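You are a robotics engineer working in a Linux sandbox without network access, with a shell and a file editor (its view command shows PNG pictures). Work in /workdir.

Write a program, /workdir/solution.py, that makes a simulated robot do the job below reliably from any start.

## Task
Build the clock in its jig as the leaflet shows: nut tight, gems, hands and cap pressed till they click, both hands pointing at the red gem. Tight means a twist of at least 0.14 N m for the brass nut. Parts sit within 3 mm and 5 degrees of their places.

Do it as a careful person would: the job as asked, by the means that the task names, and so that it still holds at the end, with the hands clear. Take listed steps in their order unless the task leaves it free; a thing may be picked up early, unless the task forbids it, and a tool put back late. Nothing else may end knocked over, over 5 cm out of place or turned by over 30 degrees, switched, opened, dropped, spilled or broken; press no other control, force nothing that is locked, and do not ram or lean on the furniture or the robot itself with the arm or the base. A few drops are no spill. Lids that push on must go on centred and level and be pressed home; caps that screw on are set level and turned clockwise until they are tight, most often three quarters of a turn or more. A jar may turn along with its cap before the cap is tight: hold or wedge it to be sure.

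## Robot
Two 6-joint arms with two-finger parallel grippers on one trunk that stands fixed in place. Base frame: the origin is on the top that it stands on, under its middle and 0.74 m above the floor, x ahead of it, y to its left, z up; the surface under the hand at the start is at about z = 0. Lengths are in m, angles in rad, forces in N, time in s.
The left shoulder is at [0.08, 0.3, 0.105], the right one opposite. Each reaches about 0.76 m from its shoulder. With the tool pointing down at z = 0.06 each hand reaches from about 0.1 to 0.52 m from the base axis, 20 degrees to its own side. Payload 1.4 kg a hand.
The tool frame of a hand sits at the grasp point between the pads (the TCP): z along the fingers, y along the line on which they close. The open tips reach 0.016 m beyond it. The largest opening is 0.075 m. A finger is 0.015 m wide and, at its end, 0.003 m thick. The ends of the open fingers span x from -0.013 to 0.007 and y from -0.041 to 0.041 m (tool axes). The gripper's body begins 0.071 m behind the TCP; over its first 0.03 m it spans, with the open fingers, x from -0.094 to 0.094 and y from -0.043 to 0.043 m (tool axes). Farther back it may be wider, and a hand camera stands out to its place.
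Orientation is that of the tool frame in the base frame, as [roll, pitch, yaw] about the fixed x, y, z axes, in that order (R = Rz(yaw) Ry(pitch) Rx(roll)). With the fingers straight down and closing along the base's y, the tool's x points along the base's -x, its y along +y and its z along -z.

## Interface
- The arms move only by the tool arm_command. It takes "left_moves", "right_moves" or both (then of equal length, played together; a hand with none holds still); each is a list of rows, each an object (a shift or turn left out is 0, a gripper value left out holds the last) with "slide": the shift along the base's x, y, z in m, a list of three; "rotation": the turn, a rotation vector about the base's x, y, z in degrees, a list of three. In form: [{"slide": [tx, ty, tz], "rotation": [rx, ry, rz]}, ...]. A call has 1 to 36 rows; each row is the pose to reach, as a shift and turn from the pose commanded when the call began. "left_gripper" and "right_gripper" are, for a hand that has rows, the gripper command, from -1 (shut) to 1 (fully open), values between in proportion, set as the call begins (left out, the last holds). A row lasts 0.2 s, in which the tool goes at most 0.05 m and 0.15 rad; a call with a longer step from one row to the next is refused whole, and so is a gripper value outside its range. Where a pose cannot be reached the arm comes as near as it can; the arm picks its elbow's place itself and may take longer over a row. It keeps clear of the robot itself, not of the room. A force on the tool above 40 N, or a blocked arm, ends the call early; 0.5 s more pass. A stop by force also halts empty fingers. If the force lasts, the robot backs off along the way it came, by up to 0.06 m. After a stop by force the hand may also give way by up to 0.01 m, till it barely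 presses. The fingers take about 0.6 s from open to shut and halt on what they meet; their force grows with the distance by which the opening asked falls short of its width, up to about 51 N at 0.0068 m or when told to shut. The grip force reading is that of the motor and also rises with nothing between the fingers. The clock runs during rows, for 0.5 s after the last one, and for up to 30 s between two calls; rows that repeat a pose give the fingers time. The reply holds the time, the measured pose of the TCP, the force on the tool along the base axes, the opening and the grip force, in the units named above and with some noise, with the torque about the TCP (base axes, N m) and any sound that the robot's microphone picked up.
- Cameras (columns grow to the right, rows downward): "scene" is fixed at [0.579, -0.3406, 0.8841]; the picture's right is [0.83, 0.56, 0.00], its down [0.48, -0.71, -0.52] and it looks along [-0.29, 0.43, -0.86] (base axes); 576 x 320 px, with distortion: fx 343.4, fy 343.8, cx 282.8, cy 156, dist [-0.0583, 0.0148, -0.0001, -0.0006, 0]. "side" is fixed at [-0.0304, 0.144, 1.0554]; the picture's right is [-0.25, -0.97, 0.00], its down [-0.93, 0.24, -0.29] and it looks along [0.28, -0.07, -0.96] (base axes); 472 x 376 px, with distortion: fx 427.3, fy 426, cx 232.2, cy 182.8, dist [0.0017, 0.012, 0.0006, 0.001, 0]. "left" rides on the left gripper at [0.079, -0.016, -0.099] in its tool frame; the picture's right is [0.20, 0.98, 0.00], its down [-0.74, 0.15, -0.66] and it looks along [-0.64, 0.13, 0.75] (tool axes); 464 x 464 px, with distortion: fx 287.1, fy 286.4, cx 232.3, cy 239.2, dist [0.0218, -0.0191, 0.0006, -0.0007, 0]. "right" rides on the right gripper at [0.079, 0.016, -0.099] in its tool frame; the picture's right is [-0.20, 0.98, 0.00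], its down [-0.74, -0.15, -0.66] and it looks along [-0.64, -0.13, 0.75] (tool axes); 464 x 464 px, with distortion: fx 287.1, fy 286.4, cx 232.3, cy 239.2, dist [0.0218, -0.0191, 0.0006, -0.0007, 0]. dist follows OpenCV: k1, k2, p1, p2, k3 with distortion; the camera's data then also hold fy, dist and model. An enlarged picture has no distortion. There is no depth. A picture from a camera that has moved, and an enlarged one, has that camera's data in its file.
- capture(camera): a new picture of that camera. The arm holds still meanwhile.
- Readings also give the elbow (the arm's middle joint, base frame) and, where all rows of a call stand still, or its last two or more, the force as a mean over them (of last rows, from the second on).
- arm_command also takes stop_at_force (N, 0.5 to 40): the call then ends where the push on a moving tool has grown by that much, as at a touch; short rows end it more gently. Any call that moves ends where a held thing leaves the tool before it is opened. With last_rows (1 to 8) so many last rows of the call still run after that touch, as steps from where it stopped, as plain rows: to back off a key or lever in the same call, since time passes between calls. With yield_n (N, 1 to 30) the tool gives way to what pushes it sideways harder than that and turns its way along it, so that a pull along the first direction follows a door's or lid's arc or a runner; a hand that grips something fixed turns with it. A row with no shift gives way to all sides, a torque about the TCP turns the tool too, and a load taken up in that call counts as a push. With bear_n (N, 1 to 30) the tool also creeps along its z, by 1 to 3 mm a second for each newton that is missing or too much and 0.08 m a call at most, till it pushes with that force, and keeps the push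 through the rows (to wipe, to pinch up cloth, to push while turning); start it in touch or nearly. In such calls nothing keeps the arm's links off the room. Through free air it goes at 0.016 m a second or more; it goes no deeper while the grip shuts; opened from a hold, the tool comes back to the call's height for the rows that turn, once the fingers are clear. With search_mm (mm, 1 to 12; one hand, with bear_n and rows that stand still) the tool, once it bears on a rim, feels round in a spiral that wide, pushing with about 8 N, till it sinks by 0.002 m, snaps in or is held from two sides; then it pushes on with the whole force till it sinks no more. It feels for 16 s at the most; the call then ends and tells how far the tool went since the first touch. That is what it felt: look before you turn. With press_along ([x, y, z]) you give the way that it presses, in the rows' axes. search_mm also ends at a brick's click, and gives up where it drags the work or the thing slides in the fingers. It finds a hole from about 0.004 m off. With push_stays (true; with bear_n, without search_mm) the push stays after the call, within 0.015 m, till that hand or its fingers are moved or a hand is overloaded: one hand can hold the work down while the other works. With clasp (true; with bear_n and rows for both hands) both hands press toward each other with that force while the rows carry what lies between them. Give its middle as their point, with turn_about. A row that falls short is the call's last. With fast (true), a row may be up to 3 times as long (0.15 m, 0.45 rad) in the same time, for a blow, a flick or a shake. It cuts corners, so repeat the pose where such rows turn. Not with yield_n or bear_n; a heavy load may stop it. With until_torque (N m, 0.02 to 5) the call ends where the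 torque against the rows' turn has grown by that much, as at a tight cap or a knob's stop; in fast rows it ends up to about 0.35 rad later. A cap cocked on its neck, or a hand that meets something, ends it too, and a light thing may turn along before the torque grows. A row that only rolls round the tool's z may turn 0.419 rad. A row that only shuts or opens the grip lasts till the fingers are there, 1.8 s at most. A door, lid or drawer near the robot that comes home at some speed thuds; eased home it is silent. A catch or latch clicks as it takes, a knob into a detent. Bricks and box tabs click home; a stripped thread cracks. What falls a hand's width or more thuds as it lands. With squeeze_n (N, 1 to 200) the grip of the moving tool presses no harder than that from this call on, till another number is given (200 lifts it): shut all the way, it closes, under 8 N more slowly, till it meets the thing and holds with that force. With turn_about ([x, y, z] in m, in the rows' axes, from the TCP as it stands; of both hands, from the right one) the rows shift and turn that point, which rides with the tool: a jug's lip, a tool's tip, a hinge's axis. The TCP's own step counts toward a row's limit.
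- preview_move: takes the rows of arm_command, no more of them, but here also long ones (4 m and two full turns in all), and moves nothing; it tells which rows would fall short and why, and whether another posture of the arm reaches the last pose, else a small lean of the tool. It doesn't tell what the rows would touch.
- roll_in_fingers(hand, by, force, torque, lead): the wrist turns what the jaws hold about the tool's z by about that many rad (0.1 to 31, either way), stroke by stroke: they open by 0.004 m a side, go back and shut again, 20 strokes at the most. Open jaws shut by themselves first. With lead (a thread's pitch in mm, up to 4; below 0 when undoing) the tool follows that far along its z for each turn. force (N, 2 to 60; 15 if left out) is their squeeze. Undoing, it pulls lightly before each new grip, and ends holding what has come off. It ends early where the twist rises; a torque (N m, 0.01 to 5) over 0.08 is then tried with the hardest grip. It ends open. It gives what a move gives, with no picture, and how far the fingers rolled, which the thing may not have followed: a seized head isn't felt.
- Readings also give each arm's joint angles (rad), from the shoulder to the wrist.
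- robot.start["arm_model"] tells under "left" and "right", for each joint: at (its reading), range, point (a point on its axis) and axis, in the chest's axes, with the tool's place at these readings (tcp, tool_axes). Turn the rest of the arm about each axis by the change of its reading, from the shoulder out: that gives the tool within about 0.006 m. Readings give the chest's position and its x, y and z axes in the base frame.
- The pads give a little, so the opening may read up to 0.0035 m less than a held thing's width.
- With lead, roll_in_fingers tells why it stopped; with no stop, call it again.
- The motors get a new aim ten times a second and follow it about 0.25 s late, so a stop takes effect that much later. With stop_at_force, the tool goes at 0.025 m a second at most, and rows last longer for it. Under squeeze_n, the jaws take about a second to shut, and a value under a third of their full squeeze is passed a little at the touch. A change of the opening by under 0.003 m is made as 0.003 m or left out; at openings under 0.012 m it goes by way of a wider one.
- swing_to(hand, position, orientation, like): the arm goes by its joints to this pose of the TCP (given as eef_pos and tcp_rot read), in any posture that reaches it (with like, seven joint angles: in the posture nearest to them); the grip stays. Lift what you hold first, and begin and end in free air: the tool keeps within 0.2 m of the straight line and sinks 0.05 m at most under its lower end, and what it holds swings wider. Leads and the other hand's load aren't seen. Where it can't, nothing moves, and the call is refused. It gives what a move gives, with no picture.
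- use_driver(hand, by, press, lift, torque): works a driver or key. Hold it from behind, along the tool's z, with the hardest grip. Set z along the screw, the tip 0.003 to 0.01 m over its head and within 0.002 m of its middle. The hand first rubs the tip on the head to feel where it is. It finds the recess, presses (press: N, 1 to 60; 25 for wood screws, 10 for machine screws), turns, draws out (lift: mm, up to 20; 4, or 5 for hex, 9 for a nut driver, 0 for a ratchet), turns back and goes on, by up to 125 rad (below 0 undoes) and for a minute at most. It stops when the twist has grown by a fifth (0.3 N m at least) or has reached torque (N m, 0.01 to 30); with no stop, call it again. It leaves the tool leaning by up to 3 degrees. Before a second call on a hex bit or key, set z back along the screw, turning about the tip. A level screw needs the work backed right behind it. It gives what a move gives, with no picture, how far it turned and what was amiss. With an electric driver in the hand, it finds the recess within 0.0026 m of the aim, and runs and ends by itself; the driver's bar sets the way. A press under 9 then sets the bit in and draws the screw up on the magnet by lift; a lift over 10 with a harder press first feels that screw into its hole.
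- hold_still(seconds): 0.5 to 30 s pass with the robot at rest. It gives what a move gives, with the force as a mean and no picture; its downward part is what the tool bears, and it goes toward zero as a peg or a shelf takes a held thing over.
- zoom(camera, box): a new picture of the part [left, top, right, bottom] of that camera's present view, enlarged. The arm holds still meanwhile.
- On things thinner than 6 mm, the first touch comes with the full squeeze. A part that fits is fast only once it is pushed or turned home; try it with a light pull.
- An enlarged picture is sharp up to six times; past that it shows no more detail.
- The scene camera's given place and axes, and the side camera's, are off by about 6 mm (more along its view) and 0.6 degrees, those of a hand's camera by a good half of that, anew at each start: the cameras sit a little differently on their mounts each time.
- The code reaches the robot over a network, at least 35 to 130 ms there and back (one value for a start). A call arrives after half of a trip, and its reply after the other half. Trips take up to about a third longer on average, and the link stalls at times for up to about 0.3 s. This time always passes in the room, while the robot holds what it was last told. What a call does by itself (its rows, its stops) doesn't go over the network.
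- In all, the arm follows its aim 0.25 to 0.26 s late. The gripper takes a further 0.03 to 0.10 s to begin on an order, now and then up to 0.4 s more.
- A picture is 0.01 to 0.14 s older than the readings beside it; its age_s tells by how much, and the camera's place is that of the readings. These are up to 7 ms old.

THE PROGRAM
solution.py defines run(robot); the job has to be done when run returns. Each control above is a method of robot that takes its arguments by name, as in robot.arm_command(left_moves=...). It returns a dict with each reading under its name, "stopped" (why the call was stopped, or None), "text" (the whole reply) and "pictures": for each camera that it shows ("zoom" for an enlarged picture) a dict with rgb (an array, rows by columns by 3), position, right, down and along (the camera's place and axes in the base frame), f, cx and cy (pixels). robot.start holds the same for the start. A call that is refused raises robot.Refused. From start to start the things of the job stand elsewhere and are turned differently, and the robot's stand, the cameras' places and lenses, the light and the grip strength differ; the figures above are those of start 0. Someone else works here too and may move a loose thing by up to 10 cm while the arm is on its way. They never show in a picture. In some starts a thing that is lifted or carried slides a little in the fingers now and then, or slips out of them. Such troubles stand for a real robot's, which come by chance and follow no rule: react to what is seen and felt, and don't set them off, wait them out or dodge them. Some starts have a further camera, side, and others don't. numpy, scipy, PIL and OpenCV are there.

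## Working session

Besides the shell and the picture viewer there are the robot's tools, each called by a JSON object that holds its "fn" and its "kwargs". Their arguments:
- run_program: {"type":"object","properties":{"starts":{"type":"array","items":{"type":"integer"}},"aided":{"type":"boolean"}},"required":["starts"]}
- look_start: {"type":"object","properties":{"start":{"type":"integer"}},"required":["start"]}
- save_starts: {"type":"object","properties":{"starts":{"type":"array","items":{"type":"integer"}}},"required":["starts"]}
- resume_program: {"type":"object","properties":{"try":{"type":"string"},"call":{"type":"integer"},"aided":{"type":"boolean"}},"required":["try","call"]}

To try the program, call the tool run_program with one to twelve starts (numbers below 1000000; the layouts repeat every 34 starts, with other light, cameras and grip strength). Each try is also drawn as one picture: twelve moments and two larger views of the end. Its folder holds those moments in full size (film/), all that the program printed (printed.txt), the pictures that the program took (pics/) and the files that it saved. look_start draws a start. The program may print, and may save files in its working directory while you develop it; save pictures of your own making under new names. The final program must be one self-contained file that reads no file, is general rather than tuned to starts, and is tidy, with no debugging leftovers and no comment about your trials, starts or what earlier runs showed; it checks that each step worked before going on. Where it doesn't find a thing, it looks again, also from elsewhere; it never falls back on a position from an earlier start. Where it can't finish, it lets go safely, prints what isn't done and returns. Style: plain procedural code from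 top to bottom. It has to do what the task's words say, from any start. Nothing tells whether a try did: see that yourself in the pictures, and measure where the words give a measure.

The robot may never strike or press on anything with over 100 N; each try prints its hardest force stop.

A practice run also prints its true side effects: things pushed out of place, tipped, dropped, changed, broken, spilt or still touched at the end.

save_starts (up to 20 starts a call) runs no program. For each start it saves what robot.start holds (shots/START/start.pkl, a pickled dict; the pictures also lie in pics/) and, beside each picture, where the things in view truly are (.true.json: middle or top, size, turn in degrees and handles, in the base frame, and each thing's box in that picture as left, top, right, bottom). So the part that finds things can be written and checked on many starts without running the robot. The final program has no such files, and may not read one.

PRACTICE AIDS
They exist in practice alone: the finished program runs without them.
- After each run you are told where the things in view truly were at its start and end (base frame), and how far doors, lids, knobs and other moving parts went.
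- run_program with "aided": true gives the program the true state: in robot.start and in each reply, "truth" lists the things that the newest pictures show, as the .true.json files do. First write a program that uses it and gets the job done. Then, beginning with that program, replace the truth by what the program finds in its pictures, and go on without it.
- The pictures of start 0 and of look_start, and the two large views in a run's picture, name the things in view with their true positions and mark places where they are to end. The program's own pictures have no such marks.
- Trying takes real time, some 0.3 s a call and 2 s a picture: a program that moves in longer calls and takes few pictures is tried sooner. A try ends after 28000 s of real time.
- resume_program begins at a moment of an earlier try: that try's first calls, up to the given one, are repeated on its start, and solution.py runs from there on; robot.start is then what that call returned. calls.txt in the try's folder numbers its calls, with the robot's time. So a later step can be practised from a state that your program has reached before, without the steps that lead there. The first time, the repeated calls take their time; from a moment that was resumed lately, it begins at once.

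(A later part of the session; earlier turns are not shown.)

```bash
cd /workdir; wc -l src/*; cat ed.py; cat mk.sh; cat src/10_geometry.py src/15_shapes.py src/16_parts.py
```

```text
   90 src/10_geometry.py
   40 src/15_shapes.py
   45 src/16_parts.py
  138 src/20_arm.py
  294 src/30_vision.py
   66 src/35_table.py
  117 src/37_moving.py
  110 src/40_survey.py
  159 src/45_small.py
   79 src/50_search.py
  132 src/60_plan.py
  198 src/70_handle.py
  206 src/72_install.py
  176 src/75_dial.py
   55 src/80_nut.py
   69 src/90_job.py
 1974 total
def sub(f,a,b,count=1):
    f='/workdir/src/'+f+'.py'; s=open(f).read(); assert s.count(a)>=1,(f,a); assert count!=1 or s.count(a)==1,(f,a,s.count(a)); open(f,'w').write(s.replace(a,b))
def swap(f,start,end,b):
    """replaces from `start` up to (not including) `end`"""
    f='/workdir/src/'+f+'.py'; s=open(f).read(); i=s.index(start); j=s.index(end,i+1) if end else len(s); open(f,'w').write(s[:i]+b+s[j:])
#!/bin/bash
# mk.sh [experiment]: concatenates the sources into solution.py
cd /workdir
if [ -n "$1" ]; then cat src/*.py dev.py "$@" > solution.py; else cat src/*.py > solution.py; fi
python3 -m py_compile solution.py
"""Builds the sunflower clock of the leaflet with two arms and the cameras on their hands."""
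from types import SimpleNamespace as Record

import cv2
import numpy as np
from scipy.optimize import least_squares
from scipy.spatial import ConvexHull
from scipy.spatial.transform import Rotation

MM = 0.001
DEG = np.pi / 180
UP = np.array([0.0, 0.0, 1.0])
HANDS = ("left", "right")


class Trouble(Exception):
    """A step did not work."""


# ---------------------------------------------------------------- poses (4 x 4 matrices)

def unit(v):
    return v / np.maximum(np.linalg.norm(v, axis=-1, keepdims=True), 1e-12)


def wrap(angle):
    return (angle + np.pi) % (2 * np.pi) - np.pi


def pose(rotation=None, position=(0, 0, 0)):
    T = np.eye(4)
    if rotation is not None:
        T[:3, :3] = rotation
    T[:3, 3] = position
    return T


def turn(vector):
    return cv2.Rodrigues(np.asarray(vector, float))[0]


def turn_of(rotation):
    return Rotation.from_matrix(rotation).as_rotvec()


def turn_onto(a, b):
    """The smallest rotation that takes direction a to direction b."""
    axis = np.cross(a, b)
    return turn(unit(axis) * np.arctan2(np.linalg.norm(axis), np.dot(a, b)))


def level(position, yaw=0.0):
    return pose(turn(UP * yaw), position)


def yaw_of(T):
    return np.arctan2(T[1, 0], T[0, 0])


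def tilt_of(T):
    return np.arccos(np.clip(T[2, 2], -1, 1))


def inverse(T):
    return pose(T[:3, :3].T, -T[:3, :3].T @ T[:3, 3])


def placed(T, points):
    return np.asarray(points, float) @ T[:3, :3].T + T[:3, 3]


def shifted(T, shift):
    return pose(T[:3, :3], T[:3, 3] + shift)


def nudged(T, x):
    """T turned about its own origin by x[:3] and shifted by x[3:], in the outer axes."""
    return pose(turn(x[:3]) @ T[:3, :3], T[:3, 3] + x[3:6])


def difference(A, B):
    """The turn and shift that take B to A."""
    return np.r_[turn_of(A[:3, :3] @ B[:3, :3].T), A[:3, 3] - B[:3, 3]]


def circle(radius, z=0.0, count=24):
    a = np.arange(count) * 2 * np.pi / count
    return np.c_[radius * np.cos(a), radius * np.sin(a), np.full(count, z)]




# ---------------------------------------------------------------- shapes: lists of convex solids and flat marks, in mm

def solid(colour, points):
    points = np.asarray(points, float) * MM
    planes = ConvexHull(points).equations
    return Record(colour=colour, points=points, planes=planes[np.unique(planes.round(5), axis=0, return_index=True)[1]])


def mark(colour, outline, z):
    """A flat patch that faces up. Its outline runs anticlockwise."""
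    return Record(colour=colour, points=np.c_[np.asarray(outline)[:, :2], np.full(len(outline), z)] * MM, planes=None)


def lathe(colour, *rings, at=(0, 0)):
    return solid(colour, np.concatenate([circle(radius, z, 32) + [*at, 0] for radius, z in rings]))


def spot(colour, radius, z, at=(0, 0)):
    return mark(colour, circle(radius) + [*at, 0], z)


def oblong(x0, x1, y0, y1, corner=0.0):
    middles = ((x1 - corner, y1 - corner), (x0 + corner, y1 - corner), (x0 + corner, y0 + corner), (x1 - corner, y0 + corner))
    return np.array([(x + corner * np.cos(a), y + corner * np.sin(a)) for i, (x, y) in enumerate(middles)
                     for a in (i + np.linspace(0, 1, 5 if corner else 1)) * np.pi / 2])


def prism(colour, outline, bottom, top):
    return solid(colour, [(x, y, z) for z in (bottom, top) for x, y in outline])


def mosaic(colour, inside, z, cell=2.8):
    """The patch of the dial's tiles whose middles pass the test inside(radius, angle)."""
    x, y = np.meshgrid(*2 * [(np.arange(68) - 33.5) * cell])
    tiles = np.kron(inside(np.hypot(x, y), np.arctan2(y, x)), np.ones((6, 6))).astype(np.uint8)
    outline = max(cv2.findContours(tiles, cv2.RETR_EXTERNAL, cv2.CHAIN_APPROX_SIMPLE)[0], key=len)[::-1, 0]
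    return mark(colour, (np.round((outline + 0.5) / 6) - 34) * cell, z)


def gripper_shape(gap):
    """The two finger tips, the two finger roots and the body, in the tool frame."""
    def section(z, x0, x1, y0, y1):
        return [(x, gap / 2 / MM + y, z) for x in (x0, x1) for y in (y0, y1)]
    knee = section(-11.3, -28, 7, 0.65, 7.7)
    parts = (section(16, -6, 6.5, 0, 3) + knee, knee + section(-58, 7.5, 7.6, 3.9, 27) + section(-35, -53.6, -53, 3.4, 13) + section(-58, -53.6, -53, 3.4, 13))
    return [solid("black", np.array(part) * [1, side, 1]) for part in parts for side in (1, -1)] + [prism(None, oblong(-94, 8, -72, 72), -100, -56)]


def gem_shape(colour):
    return [lathe("brass", (1.3, -4), (2.5, -2), (2.4, 0)), lathe("brass", (7.4, 0), (8, 0.6), (8, 8)),
            lathe(colour, (7.5, 8), (6.5, 10.7), (4, 13.2))]


def hand_shape(colour, bore, *half_blade):
    return [lathe(colour, (7, 0), (7, 8)), prism(colour, [*half_blade, *[(x, -y) for x, y in half_blade]], 1.5, 3.2), spot(None, bore, 8)]


BASE_TOP, TRAY_TOP, BOARD_TOP, PEDESTAL_TOP = np.array([40, 12, 8, 30]) * MM
GEM_RING, PEG_RADIUS, DIAL_RADIUS = np.array([76, 50, 95]) * MM
HALF_POCKET = [(24.5, 27.5), (8, 27.5), (8, 47.7), (-20, 47.7), (-20, 27.5), (-36.6, 27.5)]

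SHAPES = {
    "base": [prism("pine", oblong(-94, 94, -94, 94), 4, 14), prism("oak", oblong(-75, 75, -75, 75, 12), 14, 39.3),
             mark(None, oblong(-75, 75, -75, 75, 12), 40), mark(None, HALF_POCKET + [(x, -y) for x, y in HALF_POCKET[::-1]], 39.5),
             lathe("brass", (2.2, 40), (2.2, 43), (1.2, 44.5), at=(50, 0)),
             *[prism(None, oblong(76, 91.6, -38, 38) @ turn(UP * k * np.pi / 2)[:2, :2], 14, 25) for k in range(4)]],
    "tray": [prism("pine", oblong(-60, 60, -80, 80, 4), 0, 12), *[spot(None, 2.8, 12, (x, y)) for x in (-40, 0, 40) for y in (-60, -20, 20, 60)]],
    "board": [prism("pine", oblong(-56, 56, -111, 111), 0, 8)],
    "movement": [prism(None, oblong(-36, 24, -27, 27, 2.6), 0, 16), mark("label", oblong(-32.2, -20, -23.1, 23.1), 16.1),
                 lathe("brass", (4, 16), (4, 33), (3, 34)), lathe("steel", (2.5, 34), (2.5, 41.3), (1.8, 42)), lathe("steel", (1.25, 42), (1.25, 54.5))],
    "dial": [lathe(None, (95, 0), (95, 3.8)), mosaic("white", lambda r, a: r < 87.3, 4), mosaic("navy", lambda r, a: r < 64.4, 4),
             mosaic("yellow", lambda r, a: r < 47 + 10.5 * np.abs(np.sin(6 * a)) ** 1.5, 4),
             mosaic("orange", lambda r, a: r < 29.75 + 11.25 * np.abs(np.cos(6 * a)) ** 0.7, 4), mosaic("brown", lambda r, a: r < 19.4, 4)],
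    "rubber washer": [lathe("rubber", (12, 0), (12, 4)), spot(None, 4.6, 4)],
    "steel washer": [lathe(None, (11, 0), (11, 1.8)), spot("steel", 11, 2), spot(None, 4.85, 2)],
    "nut": [lathe("brass", (10.3, 0), (10.9, 0.6), (10.9, 7.4), (10.3, 8)), spot(None, 4.85, 8)],
    "hour hand": hand_shape("black", 3, (6, 3), (27.7, 6.2), (42, 0.8)),
    "minute hand": hand_shape("pale", 1.6, (6, 2.6), (40, 4), (62, 0.5)),
    "cap": [lathe("brass", (6.5, 0), (6.5, 8)), lathe("purple", (5.85, 8), (4.95, 10.2), (3.15, 12))],
    **{colour + " gem": gem_shape(colour) for colour in ("red", "blue", "green", "pink")},
    "gem": gem_shape(None),
    "pedestal": [lathe(None, (46, 0), (46, 30))],
}
```

```bash
cd /workdir; cat src/20_arm.py src/30_vision.py
```

```text
# ---------------------------------------------------------------- the arms

ARM_BASE = {"left": np.array([0.06, 0.3, 0.0]), "right": np.array([0.06, -0.3, 0.0])}
PARKED_ELBOW = {"left": np.array([0.06, 0.205]), "right": np.array([0.06, -0.205])}
SHOULDER_OUT, SHOULDER_UP = 0.02, 0.105
LINKS, FOREARM_RISE = np.array([0.2640, 0.2522, 0.0740]), 1.8110
WRIST_IN_TOOL = np.array([-0.044, 0.0, -0.1663])
FINGERS_DOWN = np.diag([-1.0, 1.0, -1.0])
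JOINT_LOW = np.array([-2.5, -1.536, 0.035, -1.536, -1.536, -2.059])
JOINT_HIGH = np.array([2.5, 2.059, 3.054, 1.536, 1.536, 2.059])
FULL_GAP = 0.075

robot = None
reading = {}
read_pose = {}
arm_error = {hand: np.zeros(12) for hand in HANDS}  # of the six joints, then the turn and shift of the arm's foot
trim = {hand: 0.0 for hand in HANDS}  # how much higher the tool is than that says, where it stands now
opening = {hand: FULL_GAP for hand in HANDS}
sounds = []


def partner(hand):
    return HANDS[1 - HANDS.index(hand)]


def forward(q):
    """The tool's pose from the arm's foot. q: bearing, shoulder, elbow, wrist pitch, swing, roll."""
    rises = np.array([np.pi / 2 - q[1], FOREARM_RISE - q[1] - q[2], np.pi / 2 - q[1] - q[2] - q[3]])
    out, up = SHOULDER_OUT + LINKS @ np.cos(rises), SHOULDER_UP + LINKS @ np.sin(rises)
    R = turn(UP * q[0]) @ turn([0, q[1] + q[2] + q[3] - np.pi, 0]) @ turn([q[4], 0, 0]) @ turn(UP * q[5]) @ FINGERS_DOWN
    return pose(R, [out * np.cos(q[0]), out * np.sin(q[0]), up] - R @ WRIST_IN_TOOL)


def backward(T):
    """The joint angles for a pose from the arm's foot, and the room left before the elbow is nearly straight."""
    upper, fore, link = LINKS
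    wrist = placed(T, WRIST_IN_TOOL)
    bearing = np.arctan2(wrist[1], wrist[0])
    R = turn(-UP * bearing) @ T[:3, :3] @ FINGERS_DOWN
    pitch, swing, roll = np.arctan2(R[0, 2], R[2, 2]), -np.arcsin(np.clip(R[1, 2], -1, 1)), np.arctan2(R[1, 0], R[1, 1])
    out = np.hypot(wrist[0], wrist[1]) - SHOULDER_OUT + link * np.sin(pitch)
    up = wrist[2] - SHOULDER_UP + link * np.cos(pitch)
    span = np.hypot(out, up)
    at_shoulder = np.arccos(np.clip((upper ** 2 + span ** 2 - fore ** 2) / (2 * upper * span), -1, 1))
    at_wrist = np.arccos(np.clip((fore ** 2 + span ** 2 - upper ** 2) / (2 * fore * span), -1, 1))
    shoulder = np.pi / 2 - np.arctan2(up, out) - at_shoulder
    elbow = FOREARM_RISE - np.pi / 2 + at_shoulder + at_wrist
    stretch = at_shoulder + at_wrist - 0.3 - 10 * max(span - upper - fore, 0)
    return np.array([bearing, shoulder, elbow, pitch + np.pi - shoulder - elbow, swing, roll]), stretch


def foot_of(hand, error):
    return nudged(pose(None, ARM_BASE[hand]), error[6:])


def pose_at(hand, q):
    """Where the tool truly is when the motors stand at q."""
    return shifted(foot_of(hand, arm_error[hand]) @ forward(q + arm_error[hand][:6]), trim[hand] * UP)


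def joints_for(hand, T):
    """The motor angles that put the tool at T, and the room left to a limit or to the other arm (below 0: out of reach)."""
    q, stretch = backward(inverse(foot_of(hand, arm_error[hand])) @ shifted(T, -trim[hand] * UP))
    q -= arm_error[hand][:6]
    apart = np.linalg.norm(placed(T, WRIST_IN_TOOL - 0.05 * UP)[:2] - PARKED_ELBOW[partner(hand)]) - 0.165
    return q, min(np.min(q - JOINT_LOW), np.min(JOINT_HIGH - q), stretch, 10 * apart)


def motor_angles(hand, read):
    return backward(shifted(read, -ARM_BASE[hand]))[0]


def as_read(hand, T):
    return shifted(forward(joints_for(hand, T)[0]), ARM_BASE[hand])


def take_readings(reply):
    reading.update({key: value for key, value in reply.items() if key.startswith(HANDS)})
    for hand in HANDS:
        if hand + "_eef_pos" in reply:
            read_pose[hand] = pose(Rotation.from_euler("xyz", reply[hand + "_tcp_rot"]).as_matrix(), reply[hand + "_eef_pos"])


def tool(hand):
    return pose_at(hand, motor_angles(hand, read_pose[hand]))


def hand_turn(heading, lean=0.0, side=0.0):
    """Fingers down with the camera looking along heading, then leaned ahead and aside."""
    return turn(UP * heading) @ turn([side, 0, 0]) @ turn([0, -lean, 0]) @ FINGERS_DOWN


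def call(control, **arguments):
    try:
        reply = getattr(robot, control)(**arguments)
    except robot.Refused as refusal:
        raise Trouble(f"{control} was refused: {refusal}")
    take_readings(reply)
    sounds.append(str(reply.get("heard")))
    return reply


def command(hand, steps, gap=None, **options):
    """One arm_command. Each step is a turn and a shift from the present pose."""
    rows = [{"rotation": (np.asarray(s[:3]) / DEG).tolist(), "slide": np.asarray(s[3:], float).tolist()} for s in steps]
    if gap is not None:
        opening[hand] = gap
        options[hand + "_gripper"] = float(np.clip(2 * gap / FULL_GAP - 1, -1, 1))
    reply = call("arm_command", **{hand + "_moves": rows}, **options)
    if reply["stopped"] and not options.keys() & {"bear_n", "until_torque", "stop_at_force"}:
        raise Trouble(reply["stopped"])
    if "would meet" in reply["text"]:
        raise Trouble(f"the robot is in the way of its {hand} arm")
    return reply


def between(A, B, stride, twist):
    """Poses on the straight way from A to B, A left out."""
    d = difference(B, A)
    count = int(np.ceil(max(np.linalg.norm(d[3:]) / stride, np.linalg.norm(d[:3]) / twist, 1)))
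    return [nudged(A, d * (i + 1) / count) for i in range(count)]


def follow(hand, poses, stride=0.04, rest=2, **options):
    """Takes the tool through these true poses."""
    way = [read_pose[hand]]
    for T in poses:
        way += between(way[-1], as_read(hand, T), stride, 0.38 if options.get("fast") else 0.13)
    way += way[-1:] * rest
    for first in range(0, len(way) - 1, 36):
        reply = command(hand, [difference(T, way[first]) for T in way[first + 1:first + 37]], **options)
        if reply["stopped"]:
            break
    return reply




# ---------------------------------------------------------------- pictures

# Hue and its spread in degrees; saturation where it starts, is full, and ends; brightness from and to (the table's is 1).
COLOURS = {
    "red": (358, 13, 0.40, 0.65, 2, 0.2, 9), "pink": (340, 15, 0.12, 0.32, 0.7, 0.45, 9),
    "blue": (222, 18, 0.20, 0.50, 2, 0.15, 9), "green": (135, 30, 0.15, 0.45, 2, 0.1, 9),
    "purple": (282, 26, 0.15, 0.42, 2, 0.15, 9), "label": (108, 16, 0.30, 0.55, 2, 0.35, 9),
    "rubber": (5, 11, 0.45, 0.70, 2, 0.3, 9), "brass": (40, 14, 0.22, 0.82, 2, 0.15, 9),
    "steel": (0, 999, -1, 0, 0.27, 0.3, 9), "black": (0, 999, -1, 0, 0.4, 0, 0.55), "white": (0, 999, -1, 0, 0.22, 0.85, 9),
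    "pine": (35, 10, 0.18, 0.32, 0.55, 0.4, 9), "oak": (29, 8, 0.40, 0.56, 0.78, 0.25, 9),
    "navy": (228, 25, 0.15, 0.40, 2, 0.1, 1.3), "yellow": (56, 14, 0.22, 0.50, 2, 0.4, 9),
    "orange": (29, 13, 0.30, 0.58, 2, 0.6, 9), "brown": (20, 13, 0.30, 0.55, 2, 0.1, 1.0),
}

mount_given = {}
mount_error = {hand: np.zeros(6) for hand in HANDS}
table_colour = {}


def camera_pose(picture):
    axes = np.array([picture["right"], picture["down"], picture["along"]], float).T
    return pose(Rotation.from_matrix(axes).as_matrix(), picture["position"])


def mount(hand):
    return nudged(np.eye(4), mount_error[hand]) @ mount_given[hand]


def view_of(camera, picture):
    view = Record(camera=camera, raw=picture["rgb"].astype(np.float32), given=camera_pose(picture),
                  K=np.array([[picture["f"], 0, picture["cx"]], [0, picture.get("fy", picture["f"]), picture["cy"]], [0, 0, 1]]),
                  dist=np.array(picture.get("dist", np.zeros(5)), float), gap=reading.get(camera + "_finger_gap"))
    return refreshed(view)


def refreshed(view):
    """Applies what is known by now of the arm, the camera's mount and its colour cast."""
    view.rgb = view.raw / table_colour.get(view.camera, np.float32(130))
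    view.T, view.gripper = view.given, []
    if view.camera in HANDS:
        view.q = motor_angles(view.camera, view.given @ inverse(mount_given[view.camera]))
        view.tool = pose_at(view.camera, view.q)
        view.T = view.tool @ mount(view.camera)
        view.gripper = gripper_shape(view.gap)
    view.eye = view.T[:3, 3]
    return view


def project(view, points):
    local = (np.asarray(points, float) - view.eye) @ view.T[:3, :3]
    flat = local[..., :2] / np.maximum(local[..., 2:], 1e-3)
    x, y = flat[..., 0], flat[..., 1]
    k1, k2, p1, p2 = view.dist[:4]
    r2 = np.minimum(x * x + y * y, 2.0)
    grow = 1 + k1 * r2 + k2 * r2 * r2
    bent = np.stack([x * grow + 2 * p1 * x * y + p2 * (r2 + 2 * x * x), y * grow + 2 * p2 * x * y + p1 * (r2 + 2 * y * y)], -1)
    return bent * view.K.diagonal()[:2] + view.K[:2, 2]


def on_plane(view, pixels, z):
    flat = cv2.undistortPoints(np.asarray(pixels, float).reshape(-1, 1, 2), view.K, view.dist).reshape(-1, 2)
    rays = np.c_[flat, np.ones(len(flat))] @ view.T[:3, :3].T
    return view.eye + rays * ((z - view.eye[2]) / np.minimum(rays[:, 2:], -1e-3))


def pixel_size(view, point):
    return max((point - view.eye) @ view.T[:3, 2], 0.02) / view.K[0, 0]


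def sample(view, pixels):
    pixels = pixels.astype(np.float32)
    return cv2.remap(view.rgb, pixels[..., 0], pixels[..., 1], cv2.INTER_LINEAR, borderMode=cv2.BORDER_REPLICATE)


def likeness(rgb, colour, window=(1, 99)):
    """From 0 to 1: how well each pixel has this colour. Pale is what is whiter than its surroundings in the window."""
    if colour == "pale":
        tone = np.log(rgb.min(-1) + 0.05).astype(np.float32)
        return np.clip((tone - cv2.morphologyEx(tone, cv2.MORPH_OPEN, np.ones(window, np.uint8)) - 0.08) / 0.25, 0, 1)
    hue, spread, faint, full, vivid, dark, bright = COLOURS[colour]
    h, s, v = np.moveaxis(cv2.cvtColor(np.ascontiguousarray(rgb, np.float32), cv2.COLOR_RGB2HSV), -1, 0)
    v = np.log(np.maximum(v, 0.01))
    margins = [(spread - np.abs((h - hue + 180) % 360 - 180)) / 6, (s - faint) / (full - faint) - 0.5, (vivid - s) / 0.12,
               (v - float(np.log(dark + 0.002))) / 0.5, (float(np.log(bright)) - v) / 0.5]
    return np.clip(np.min(margins, axis=0) + 0.5, 0, 1)


def blocked(eye, points, solids, margin=0.0, reach=1.0):
    """Which of the lines of sight from the eye to the points meet one of the solids."""
    hit = np.zeros(len(points), bool)
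    for piece in solids:
        if piece.planes is not None:
            rate = (points - eye) @ piece.planes[:, :3].T + 1e-15
            crossing = (margin - piece.planes[:, 3] - piece.planes[:, :3] @ eye) / rate
            hit |= np.where(rate < 0, crossing, 0).max(1) < np.minimum(np.where(rate > 0, crossing, 9).min(1), reach)
    return hit


def in_sight(view, points, margin=0.7 * MM):
    pixels = project(view, points)
    seen = np.all((pixels > 2) & (pixels < np.array(view.rgb.shape[1::-1]) - 3), axis=1)
    if view.gripper:
        back = inverse(view.tool)
        seen[seen] = ~blocked(placed(back, view.eye), placed(back, points[seen]), view.gripper, margin)
    return seen


# ---------------------------------------------------------------- fitting a shape to a picture

def outline_of(view, shape, T, count=300):
    """Points on the edges of the shape that face the camera, with their outward normals in the picture and colours."""
    eye = placed(inverse(T), view.eye)
    loops = []
    for piece in shape:
        corners = piece.points
        if piece.planes is not None:
            corners = corners[cv2.convexHull(project(view, placed(T, corners)).astype(np.float32), clockwise=True, returnPoints=False)[:, 0]]
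        elif eye[2] < corners[0, 2]:
            continue
        corners = np.r_[corners, corners[:1]]
        loops.append((piece, corners, np.r_[0, np.cumsum(np.linalg.norm(np.diff(corners, axis=0), axis=1))]))
    spacing = max(sum(way[-1] for _, _, way in loops) / count, 1.5 * pixel_size(view, T[:3, 3]))
    points, normals, colours = [], [], []
    for piece, corners, way in loops:
        at = np.arange(min(spacing, way[-1]) / 2, way[-1], spacing)
        here, ahead = (np.stack([np.interp(s, way, c) for c in corners.T], 1) for s in (at, at + 0.01 * MM))
        others = [other for other in shape if other is not piece]
        free = ~blocked(eye, here, others, -0.1 * MM)
        if piece.colour:
            free &= ~blocked(eye, here, [other for other in others if other.colour == piece.colour and piece.planes is not None], 0.1 * MM, 9)
        along = unit(project(view, placed(T, ahead[free])) - project(view, placed(T, here[free])))
        points.append(placed(T, here[free]))
        normals.append(along[:, ::-1] * [-1, 1])
        colours += [piece.colour or ""] * free.sum()
    return np.concatenate(points), np.concatenate(normals), np.array(colours)


def grid(reach, step):
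    """Shifts within reach along each axis."""
    axes = [np.arange(-np.floor(r / step + 0.01), np.floor(r / step + 0.01) + 1) * step for r in reach]
    return np.stack(np.meshgrid(*axes), -1).reshape(-1, 3)


def open_pixels(view):
    """1 where the picture shows something other than the gripper."""
    mask = np.ones(view.rgb.shape[:2], np.uint8)
    for piece in view.gripper:
        cv2.fillConvexPoly(mask, cv2.convexHull(project(view, placed(view.tool, piece.points)).round().astype(np.int32)), 0)
    return cv2.erode(mask, np.ones((5, 5), np.uint8))


def match(view, shape, starts, shifts, step, count=120):
    """Tries each start with each shift. For each start: how well the colours fill the outline, and the best pose."""
    width = max(0.7 * step / pixel_size(view, starts[0][:3, 3]), 1.0)
    visible = open_pixels(view).astype(np.float32)
    maps = {colour: cv2.GaussianBlur(likeness(view.rgb, colour), (0, 0), 0.5 * width) for colour in {piece.colour for piece in shape} - {None}}
    found = []
    for T in starts:
        points, normals, colours = outline_of(view, shape, T, count)
        total, seen = 0.0, 0.0
        for colour in set(colours) - {""}:
            pixels = project(view, points[colours == colour] + shifts[:, None]).astype(np.float32)
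            across = (normals[colours == colour] * width).astype(np.float32)
            inner, outer, shown = (cv2.remap(image, at, None, cv2.INTER_LINEAR) for image, at in
                                   ((maps[colour], pixels - across), (maps[colour], pixels + across), (visible, pixels)))
            total, seen = total + np.sum((inner - outer) * shown, axis=1), seen + shown.sum(1)
        score = total / np.maximum(seen, 0.6 * np.sum(colours != ""))
        found.append((score.max(), shifted(T, shifts[score.argmax()])))
    return sorted(found, key=lambda entry: -entry[0])


def seek_edges(view, pixels, normals, colours, reach):
    """How far along each normal the picture's edge lies, within reach, and from 0 to 1 how clear it is."""
    step = max(reach / 8, 0.5)
    half, side = max(int(round(0.9 / step)), 1), 6
    offsets = np.arange(-int(reach / step) - 1 - side, int(reach / step) + 2 + side) * step
    lines = pixels[:, None] + normals[:, None] * offsets[:, None]
    rgb = np.mean([sample(view, lines + k * step * normals[:, None, ::-1] * [-1, 1]) for k in (-1, 0, 1)], axis=0)
    tone = np.log(rgb + 0.12)
    tone -= 0.6 * tone.mean(-1, keepdims=True)
    score = np.linalg.norm(np.roll(tone, half, 1) - np.roll(tone, -half, 1), axis=-1)[:, side:-side]
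    weight = np.full(score.shape, 0.7)
    for colour in set(colours) - {""}:
        like = likeness(rgb[colours == colour], colour)
        fall = np.mean([np.roll(like, k, 1) - np.roll(like, -k, 1) for k in range(half, side + 1)], axis=0)[:, side:-side]
        weight[colours == colour] = np.clip(0.15 + 1.7 * fall, 0.02, 1)
    offsets, rows = offsets[side:-side], np.arange(len(score))
    peaks = (score[:, 1:-1] >= score[:, :-2]) & (score[:, 1:-1] >= score[:, 2:])
    strength = (score / (score + 0.08) * weight)[:, 1:-1] * peaks
    best = np.argmax(strength * np.exp(-0.7 * (offsets[1:-1] / reach) ** 2), axis=1)
    before, peak, after = (score[rows, best + i] for i in range(3))
    fraction = np.clip(0.5 * (after - before) / (2 * peak - before - after + 1e-9), -0.5, 0.5)
    return offsets[best + 1] + fraction * step, np.clip(1.6 * strength[rows, best], 0, 1)


def fit(views, shape, start, slack, reach, axes=np.eye(3), count=300, expected=None, size_doubt=0.0):
    """Moves the shape from start till its edges lie on those in the views.

    slack: how far (rad and m, about and along the axes) it may lie from the expected pose, or else from start.
    reach: how far edges are sought at first. The result's quality runs from 0 to 1.
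    """
    prior = np.eye(8)  # the last two unknowns are how much blur swells all outlines, and how much larger the thing looks than it is
    prior[:6, :6] = np.kron(np.eye(2), axes.T) / np.asarray(slack)[:, None]
    T = start
    for scale in (1, 1, 0.6, 0.4, 0.25, 0.15, 0.1, 0.1):
        rows, misses, weights, spans = [], [], [], []
        for view in views:
            points, normals, colours = outline_of(view, shape, T, count)
            seen = in_sight(view, points)
            if seen.sum() < 8:
                continue
            points, normals, colours = points[seen], normals[seen], colours[seen]
            pixels = project(view, points)
            size = pixel_size(view, T[:3, 3])
            span = max(scale * reach / size, 1.5, 0.6 * MM / size)
            miss, clear = seek_edges(view, pixels, normals, colours, span)
            slope = np.stack([np.sum((project(view, points + 1e-5 * e) - pixels) * normals, 1) for e in np.eye(3)], 1) / 1e-5
            noise = max(0.7, 0.12 * MM / size)
            arms = points - T[:3, 3]
            swell = np.full(len(slope), max(0.2, 0.1 * MM / size))
            rows.append(np.c_[np.cross(arms, slope), slope, swell, size_doubt * np.sum(arms * slope, axis=1)] / noise)
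            misses.append(miss / noise)
            weights.append(clear)
            spans.append(np.full(len(miss), span / noise))
        if not rows:
            return Record(T=start, quality=0.0, knowledge=np.zeros((6, 6)))
        rows, misses, weights, spans = (np.concatenate(part) for part in (rows, misses, weights, spans))
        move, pull = np.zeros(8), prior.T @ prior @ np.r_[difference(start if expected is None else expected, T), 0, 0]
        for _ in range(4):
            trust = weights / (1 + ((misses - rows @ move) / (0.35 * spans)) ** 2)
            knowledge = rows.T @ (rows * trust[:, None])
            move = np.linalg.solve(knowledge + prior.T @ prior, rows.T @ (trust * misses) + pull)
        T = nudged(T, move)
    return Record(T=T, quality=float(np.mean(trust)), knowledge=knowledge[:6, :6])


# ---------------------------------------------------------------- calibration

fixes = []


def find_fingers(views):
    """Sets the camera's place on its hand by where the finger tips show."""
    shifts = []
    for view in views:
        tips, T, bare = view.gripper[:2], view.tool, Record(**{**vars(view), "gripper": []})
        start = match(bare, tips, [T], grid([0.010, 0.010, 0.020], 2 * MM) @ view.T[:3, :3].T, 2 * MM)[0][1]
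        found = fit([bare], tips, start, [1e-4] * 3 + [0.01] * 3, 2.5 * MM)
        if found.quality > 0.45:
            shifts.append((inverse(found.T) @ T)[:3, 3])
    if not shifts:
        raise Trouble(f"the {views[0].camera} camera does not show the fingers")
    mount_error[views[0].camera][3:] += np.median(shifts, axis=0)


def add_fix(view, thing, found):
    """Keeps where a view showed a thing that lies level at a known height."""
    spread = [0.2 * DEG] * 3 + [1 * MM + 0.003 * np.linalg.norm(found.T[:3, 3] - view.eye)] * 3
    covariance = 6 * np.linalg.inv(found.knowledge + np.eye(6)) + np.diag(spread) ** 2
    fixes.append(Record(hand=view.camera, q=view.q, thing=thing,
                        seen=inverse(view.T) @ found.T, weight=np.linalg.inv(np.linalg.cholesky(covariance))))


def calibrate():
    """Finds the errors of the arms and the tilts of their cameras with which all fixes agree, and where the things then lie."""
    seen = list({id(fix.thing): fix.thing for fix in fixes}.values())
    index = {id(thing): 30 + 3 * i for i, thing in enumerate(seen)}
    likely = np.tile(np.r_[[2.5 * DEG] * 6, [0.8 * DEG] * 2, 0.1 * DEG, [4 * MM] * 3, [0.3 * DEG] * 3], 2)

    def place(x, thing):
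        i = index[id(thing)]
        return level([x[i], x[i + 1], thing.T[2, 3]], x[i + 2])

    def misses(x):
        errors = {hand: x[15 * i:15 * i + 15] for i, hand in enumerate(HANDS)}
        feet = {hand: foot_of(hand, errors[hand][:12]) for hand in HANDS}
        mounts = {hand: pose(turn(errors[hand][12:]), mount_error[hand][3:]) @ mount_given[hand] for hand in HANDS}
        shown = np.array([feet[fix.hand] @ forward(fix.q + errors[fix.hand][:6]) @ mounts[fix.hand] @ fix.seen for fix in fixes])
        meant = np.array([place(x, fix.thing) for fix in fixes])
        apart = np.c_[turn_of(shown[:, :3, :3] @ meant[:, :3, :3].transpose(0, 2, 1)), (shown - meant)[:, :3, 3]]
        return np.concatenate([x[:30] / likely] + [fix.weight @ d for fix, d in zip(fixes, apart)])

    if not fixes:
        return
    x = np.concatenate([np.r_[arm_error[hand], mount_error[hand][:3]] for hand in HANDS] + [[*thing.T[:2, 3], yaw_of(thing.T)] for thing in seen])
    for loss in ("soft_l1", "cauchy"):
        x = least_squares(misses, x, loss=loss, f_scale=2.0, x_scale=0.01, max_nfev=15, ftol=1e-4).x
    for i, hand in enumerate(HANDS):
        arm_error[hand], mount_error[hand][:3] = x[15 * i:15 * i + 12], x[15 * i + 12:15 * i + 15]
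    for thing in seen:
        thing.T = place(x, thing)
    return misses(x)[30:].reshape(-1, 6)
```

```bash
cd /workdir; cat src/35_table.py src/37_moving.py src/40_survey.py
```

```text
# ---------------------------------------------------------------- what lies on the table, as a map of heights

MAP_CORNER, MAP_CELLS = np.array([-0.2, -0.9]), (1100, 1800)
POSTS = [(-32, 81), (-32, 31), (-32, -19), (-32, -69), (28, 86), (28, -14)]
ROBOT_FEET = [lathe(None, (52, 0), (52, 30)), lathe(None, (35, 0), (35, 400)),
              *[piece for y in (300, -300) for piece in (prism(None, oblong(20, 100, y - 102, y + 102), 0, 5), lathe(None, (48, 0), (48, 200), at=(60, y)))]]
# What stands with a thing without being part of its shape. The leaflet leans behind the jig, the lantern kit stands to its right.
AROUND = {
    "base": [prism(None, oblong(-14, 14, -116, 116), 0, 8),
             *[prism(None, oblong(185 + 0.3 * z, 400, -190, 290), 0, z + 20) for z in range(0, 300, 20)],
             prism(None, oblong(-80, 400, -900, -425), 0, 18), prism(None, oblong(-70, 400, -900, -440), 0, 135), prism(None, oblong(110, 400, -900, -440), 0, 175)],
    "board": [lathe(None, (6, 8), (6, 18), at=at) for at in POSTS],
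}

things = []


def all_of(kind):
    return [thing for thing in things if thing.kind == kind]


def loose(*kinds):
    return [thing for thing in things if thing.kind in kinds and not thing.fixed]


def all_but(thing):
    return [rest for rest in things if rest is not thing]


def the(kind):
    if not all_of(kind):
        raise Trouble(f"the {kind} was not found")
    return all_of(kind)[0]


def note(kind, T):
    things.append(Record(kind=kind, T=T, fixed=False, tried=[]))
    return things[-1]


def forget(thing):
    things[:] = all_but(thing)


def cells(points):
    return np.clip(np.round((np.asarray(points)[..., :2] - MAP_CORNER) / MM), 0, np.array(MAP_CELLS) - 1).astype(np.int32)


def height_map(among, widen=0.0):
    """The greatest height over each square mm, with every outline widened."""
    bodies = [piece.points for piece in ROBOT_FEET] + [
        placed(thing.T, piece.points) for thing in among for piece in SHAPES[thing.kind] + AROUND.get(thing.kind, []) if piece.planes is not None]
    heights = np.zeros(MAP_CELLS, np.float32)
    for points in sorted(bodies, key=lambda points: points[:, 2].max()):
        outline = cv2.convexHull(cells(points)[:, ::-1].copy())
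        cv2.fillConvexPoly(heights, outline, points[:, 2].max())
        if widen:
            cv2.polylines(heights, [outline], True, points[:, 2].max(), int(2 * widen / MM))
    return heights


def height_at(heights, points):
    at = cells(points)
    return heights[at[..., 0], at[..., 1]]


# ---------------------------------------------------------------- moving clear of things

SHOULDER = np.eye(6)[1]
LIFTS = (0, 0.06, 0.12, 0.2, 0.3, 0.45)
lenses = {}


def corners_of(kind):
    return np.concatenate([piece.points for piece in SHAPES[kind]])


def gripper_points(gap):
    """Points on the finger ends and on the rest of the gripper, in the tool frame."""
    half = gap / 2 / MM
    ends = [(x, side * (half + y), z) for z, heel, thick in ((16, -6, 3), (9, -11.6, 4.2), (2, -17.3, 5.4), (-11.3, -28, 7.7))
            for x in np.linspace(heel, 6.5, 4) for y in (0, thick) for side in (1, -1)]
    rest = [(x, side * (half + y), z) for x, y, z in ((-53, 13, -35), (-23, 15, -35), (7, 17, -35), (7, 27, -58), (-23, 20, -58), (-53, 13, -58), (-94, 4, -62))
            for side in (1, -1)]
    rest += [(x, side * y, z) for x, y in ((-94, 25), (-70, 43), (-44, 43), (-18, 43), (8, 43), (45, 20)) for side in (1, 0, -1) for z in (-71, -86, -101)]
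    rest += [(x, y, z) for x in (78, 95, 112) for y in (-33, 0, 33) for z in (-98, -115, -132)]
    rest += [(x, y, z) for x in (-82, -63, -44, -25, -6) for y in (-40, 0, 40) for z in (-120, -140, -160, -180, -200)]
    return np.array(ends) * MM, np.array(rest) * MM


def clearance(heights, points):
    return np.min(points[..., 2] - height_at(heights, points))


def room_around(among):
    return Record(fine=height_map(among, 1.5 * MM), wide=height_map(among, 10 * MM))


def fits(room, T, gap):
    ends, rest = gripper_points(gap)
    return clearance(room.fine, placed(T, ends)) > 0.3 * MM and clearance(room.wide, placed(T, rest)) > 4 * MM


def joint_way(hand, corners, step=0.09):
    way = []
    for a, b in zip(corners, corners[1:]):
        count = int(np.ceil(np.abs(b - a).max() / step))
        way += [pose_at(hand, a + (b - a) * (i + 1) / count) for i in range(count)]
        way += way[-1:]
    return way


def travel(hand, T, held=None):
    """Goes to T by the joints, lifted at the shoulder as far as it takes to pass over everything."""
    trim[hand] = 0.0
    first, last = joints_for(hand, tool(hand))[0], joints_for(hand, T)[0]
    points = np.concatenate(gripper_points(opening[hand]) + ((placed(held.inside, corners_of(held.thing.kind)),) if held else ()))
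    heights = height_map([thing for thing in things if not held or thing is not held.thing], 15 * MM)
    best = (-np.inf, None)
    for up, down in sorted(((a, b) for a in LIFTS for b in LIFTS), key=sum):
        corners = [first, first - up * SHOULDER, last - down * SHOULDER, last]
        clear = min(clearance(heights, placed(step, points)) for step in [pose_at(hand, corners[1])] + joint_way(hand, corners[1:3], 0.04))
        best = max(best, (clear, corners), key=lambda entry: entry[0])
        if clear > 15 * MM:
            break
    follow(hand, joint_way(hand, best[1]) or [T])


def settle(hand, T, aside, height):
    """Takes up what the soft joints leave undone. Every move scatters a little, so it asks less with each try."""
    for moves in range(10):
        miss = difference(T, tool(hand))
        if np.linalg.norm(miss / [3 * DEG, 3 * DEG, 3 * DEG, aside, aside, height]) < 1.1 ** moves:
            return True
        if moves > 2 and np.linalg.norm(miss[3:]) > 12 * MM:
            raise Trouble(f"the {hand} hand does not get to its aim")
        follow(hand, [T], 0.01)
        if np.linalg.norm(reading[hand + "_contact_force"]) > 20:
            raise Trouble(f"something is in the way of the {hand} hand")
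    return False


def park(hand):
    q = np.array([90 * DEG if hand == "left" else -90 * DEG, -0.45, 2.0, 1.35, 0, 0])
    if np.abs(joints_for(hand, tool(hand))[0] - q).max() > 0.2:
        travel(hand, pose_at(hand, q))


def bearing_of(hand, point):
    return np.arctan2(*(point - ARM_BASE[hand])[1::-1])


def viewpoint(hand, point, room, distance=0.22, aside=0.0):
    """A tool pose from which the hand's camera sees the point clear of the fingers, or None."""
    poses = []
    for lean in np.arange(-10, 61, 10) * DEG:
        for heading in np.arange(-100, 101, 20) * DEG:
            for away in np.array([1, 0.85, 1.2, 1.4]) * distance:
                R = hand_turn(bearing_of(hand, point) + heading, lean)
                T = pose(R, point - R @ placed(mount(hand), away * unit(np.array([0, -0.4, 1]))))
                poses.append((abs(heading - aside) + 1.5 * abs(lean) + 2 * abs(away / distance - 1), T))
    for _, T in sorted(poses, key=lambda entry: entry[0]):
        if joints_for(hand, T)[1] > 0.06 and fits(room, shifted(T, -0.02 * UP), FULL_GAP):
            return T
    return None


def take(hand, box=None):
    picture = call("capture", camera=hand)["pictures"][hand] if box is None else call("zoom", camera=hand, box=box)["pictures"]["zoom"]
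    read_pose[hand] = camera_pose(picture) @ inverse(mount_given[hand])
    return view_of(hand, picture)


def close_up(hand, point, radius):
    """An enlarged picture of what lies within radius of the point."""
    lens, size = lenses[hand], lenses[hand].size
    lens.T = tool(hand) @ mount(hand)
    lens.eye = lens.T[:3, 3]
    half = int(np.clip(radius / pixel_size(lens, point), size.min() / 12, size.min() / 2))
    middle = np.clip(project(lens, point), half, size - half).astype(int)
    return take(hand, [int(edge) for edge in (*(middle - half), *(middle + half))])


# ---------------------------------------------------------------- finding the large things

# Colour by which it is first spotted, height of that colour, height of its foot, turns to try in degrees.
LARGE = {
    "dial": ("yellow", 0.034, PEDESTAL_TOP, range(0, 30, 6)),
    "base": ("oak", BASE_TOP, 0.0, range(-18, 19, 6)),
    "tray": ("pine", TRAY_TOP, 0.0, range(-90, 90, 9)),
    "board": ("pine", BOARD_TOP, 0.0, range(-45, 46, 6)),
}
ROUGH, LEVEL = [6 * DEG] * 3 + [0.03] * 3, [1 * DEG, 1 * DEG, 6 * DEG, 0.01, 0.01, 4 * MM]


def learn_colour_cast(views):
    """Takes the grey of the table as white."""
    pixels = np.concatenate([view.raw[:len(view.raw) // (3 if view.gripper else 1):3, ::3].reshape(-1, 3) for view in views])
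    pixels = pixels[pixels.max(1) > np.percentile(pixels.max(1), 30)] + 1
    grey = np.median(pixels[np.ptp(pixels, axis=1) < 0.25 * pixels.max(1)], axis=0)
    for _ in range(2):
        grey = np.median(pixels[np.ptp(np.log(pixels / grey), axis=1) < 0.1], axis=0)
    table_colour[views[0].camera] = grey.astype(np.float32)


def patches(view, colour, z, least, most, sureness=0.6):
    """The middles of the patches of this colour that show between least and most square mm if they lie at height z."""
    mask = (likeness(view.rgb, colour, (25, 25)) > sureness) * open_pixels(view)
    _, _, stats, middles = cv2.connectedComponentsWithStats(mask)
    keep = np.nonzero(stats[1:, 4] > 3)[0] + 1
    points = on_plane(view, middles[keep], z) if len(keep) else []
    return [p for p, count in zip(points, stats[keep, 4]) if least < count * (pixel_size(view, p) / MM) ** 2 < most
            and -0.03 < p[0] < 0.6 and np.linalg.norm(p - view.eye) < (0.65 if view.gripper else 1.5)]


def share_in_sight(view, shape, T):
    return np.mean(in_sight(view, outline_of(view, shape, T, 100)[0]))


def twelve_o_clock(view, T):
    """The dial's pose with x toward its white triangle, or None where that doesn't show."""
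    turns = [T @ level((0, 0, 0), hour * np.pi / 6) for hour in range(12)]
    spots = np.array([placed(t, [[56 * MM, 0, 4 * MM]])[0] for t in turns])
    white = sample(view, project(view, spots)[None])[0].min(1) * in_sight(view, spots)
    best, second = np.argsort(-white)[:2]
    return turns[best] if white[best] > max(0.7, 1.7 * white[second]) else None


def fit_large(view, kind, starts, slack, reach):
    found = max((fit([view], SHAPES[kind], T, slack, reach) for T in starts), key=lambda f: f.quality)
    return found if found.quality > (0.4 if kind == "dial" else 0.5) and share_in_sight(view, SHAPES[kind], found.T) > 0.55 else None


def refind(view, kind, T, slack, reach):
    """Looks for the thing within reach of T."""
    if (T[:3, 3] - view.eye) @ view.T[:3, 2] < 0.05 or share_in_sight(view, SHAPES[kind], T) < 0.45:
        return None
    if reach < 10 * MM:
        return fit_large(view, kind, [T], slack, reach)
    starts = [T @ level([0, 0, z * slack[5]], a * DEG) for z in (-0.7, 0, 0.7) for a in (-7, 0, 7)]
    ranked = match(view, SHAPES[kind], starts, grid([reach, reach, 0], reach / 6), reach / 6)
    return fit_large(view, kind, [T for _, T in ranked[:3]], slack, reach / 2.5)


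def spot_large(view, kind, slack, taken):
    """Looks for the thing anywhere in the view where the map of heights is not taken."""
    colour, top, foot, turns = LARGE[kind]
    results = []
    for seed in patches(view, colour, top, 900, 50000):
        if height_at(taken, seed) == 0:
            starts = [level([*seed[:2], foot], a * DEG) for a in turns]
            score, best = match(view, SHAPES[kind], starts, grid([0.07, 0.07, 0], 0.01), 0.01, 80)[0]
            results.append(score > 0.15 and height_at(taken, best[:3, 3]) == 0 and refind(view, kind, best, slack, 0.03))
    found = max(filter(None, results), key=lambda f: f.quality, default=None)
    if found and kind == "dial":
        T = twelve_o_clock(view, found.T)
        found = None if T is None else fit_large(view, kind, [T], slack, 2 * MM)
    return found


def flat_at(T, z):
    return level([*T[:2, 3], z], yaw_of(T))


def find_large(views, kind, slack):
    """Notes the thing where most of the views show it."""
    taken = height_map(things)
    sightings = [(view, found) for view in views if (found := spot_large(view, kind, slack, taken))]
    groups = [[(view, other) for view, other in sightings if np.linalg.norm((found.T - other.T)[:2, 3]) < 2 * slack[3]
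               and abs(wrap(yaw_of(found.T) - yaw_of(other.T))) < 15 * DEG] for _, found in sightings]
    if groups:
        group = max(groups, key=lambda group: sum(found.quality ** 3 for _, found in group))
        thing = note(kind, flat_at(max(group, key=lambda entry: entry[1].quality)[1].T, LARGE[kind][2]))
        for view, found in group:
            add_fix(view, thing, found)
        calibrate()


def take_bearings(views, reaches):
    """Calibrates the arms on the large things in these views."""
    for reach in reaches:
        fixes.clear()
        for view in map(refreshed, views):
            for thing in things:
                slack = [2 * DEG] * 3 + [0.01] * 3 if reach < 10 * MM else [4 * DEG] * 3 + [0.02] * 3
                found = thing.kind in LARGE and refind(view, thing.kind, thing.T, slack, reach)
                if found:
                    add_fix(view, thing, found)
        calibrate()
    for view in views:
        refreshed(view)
```

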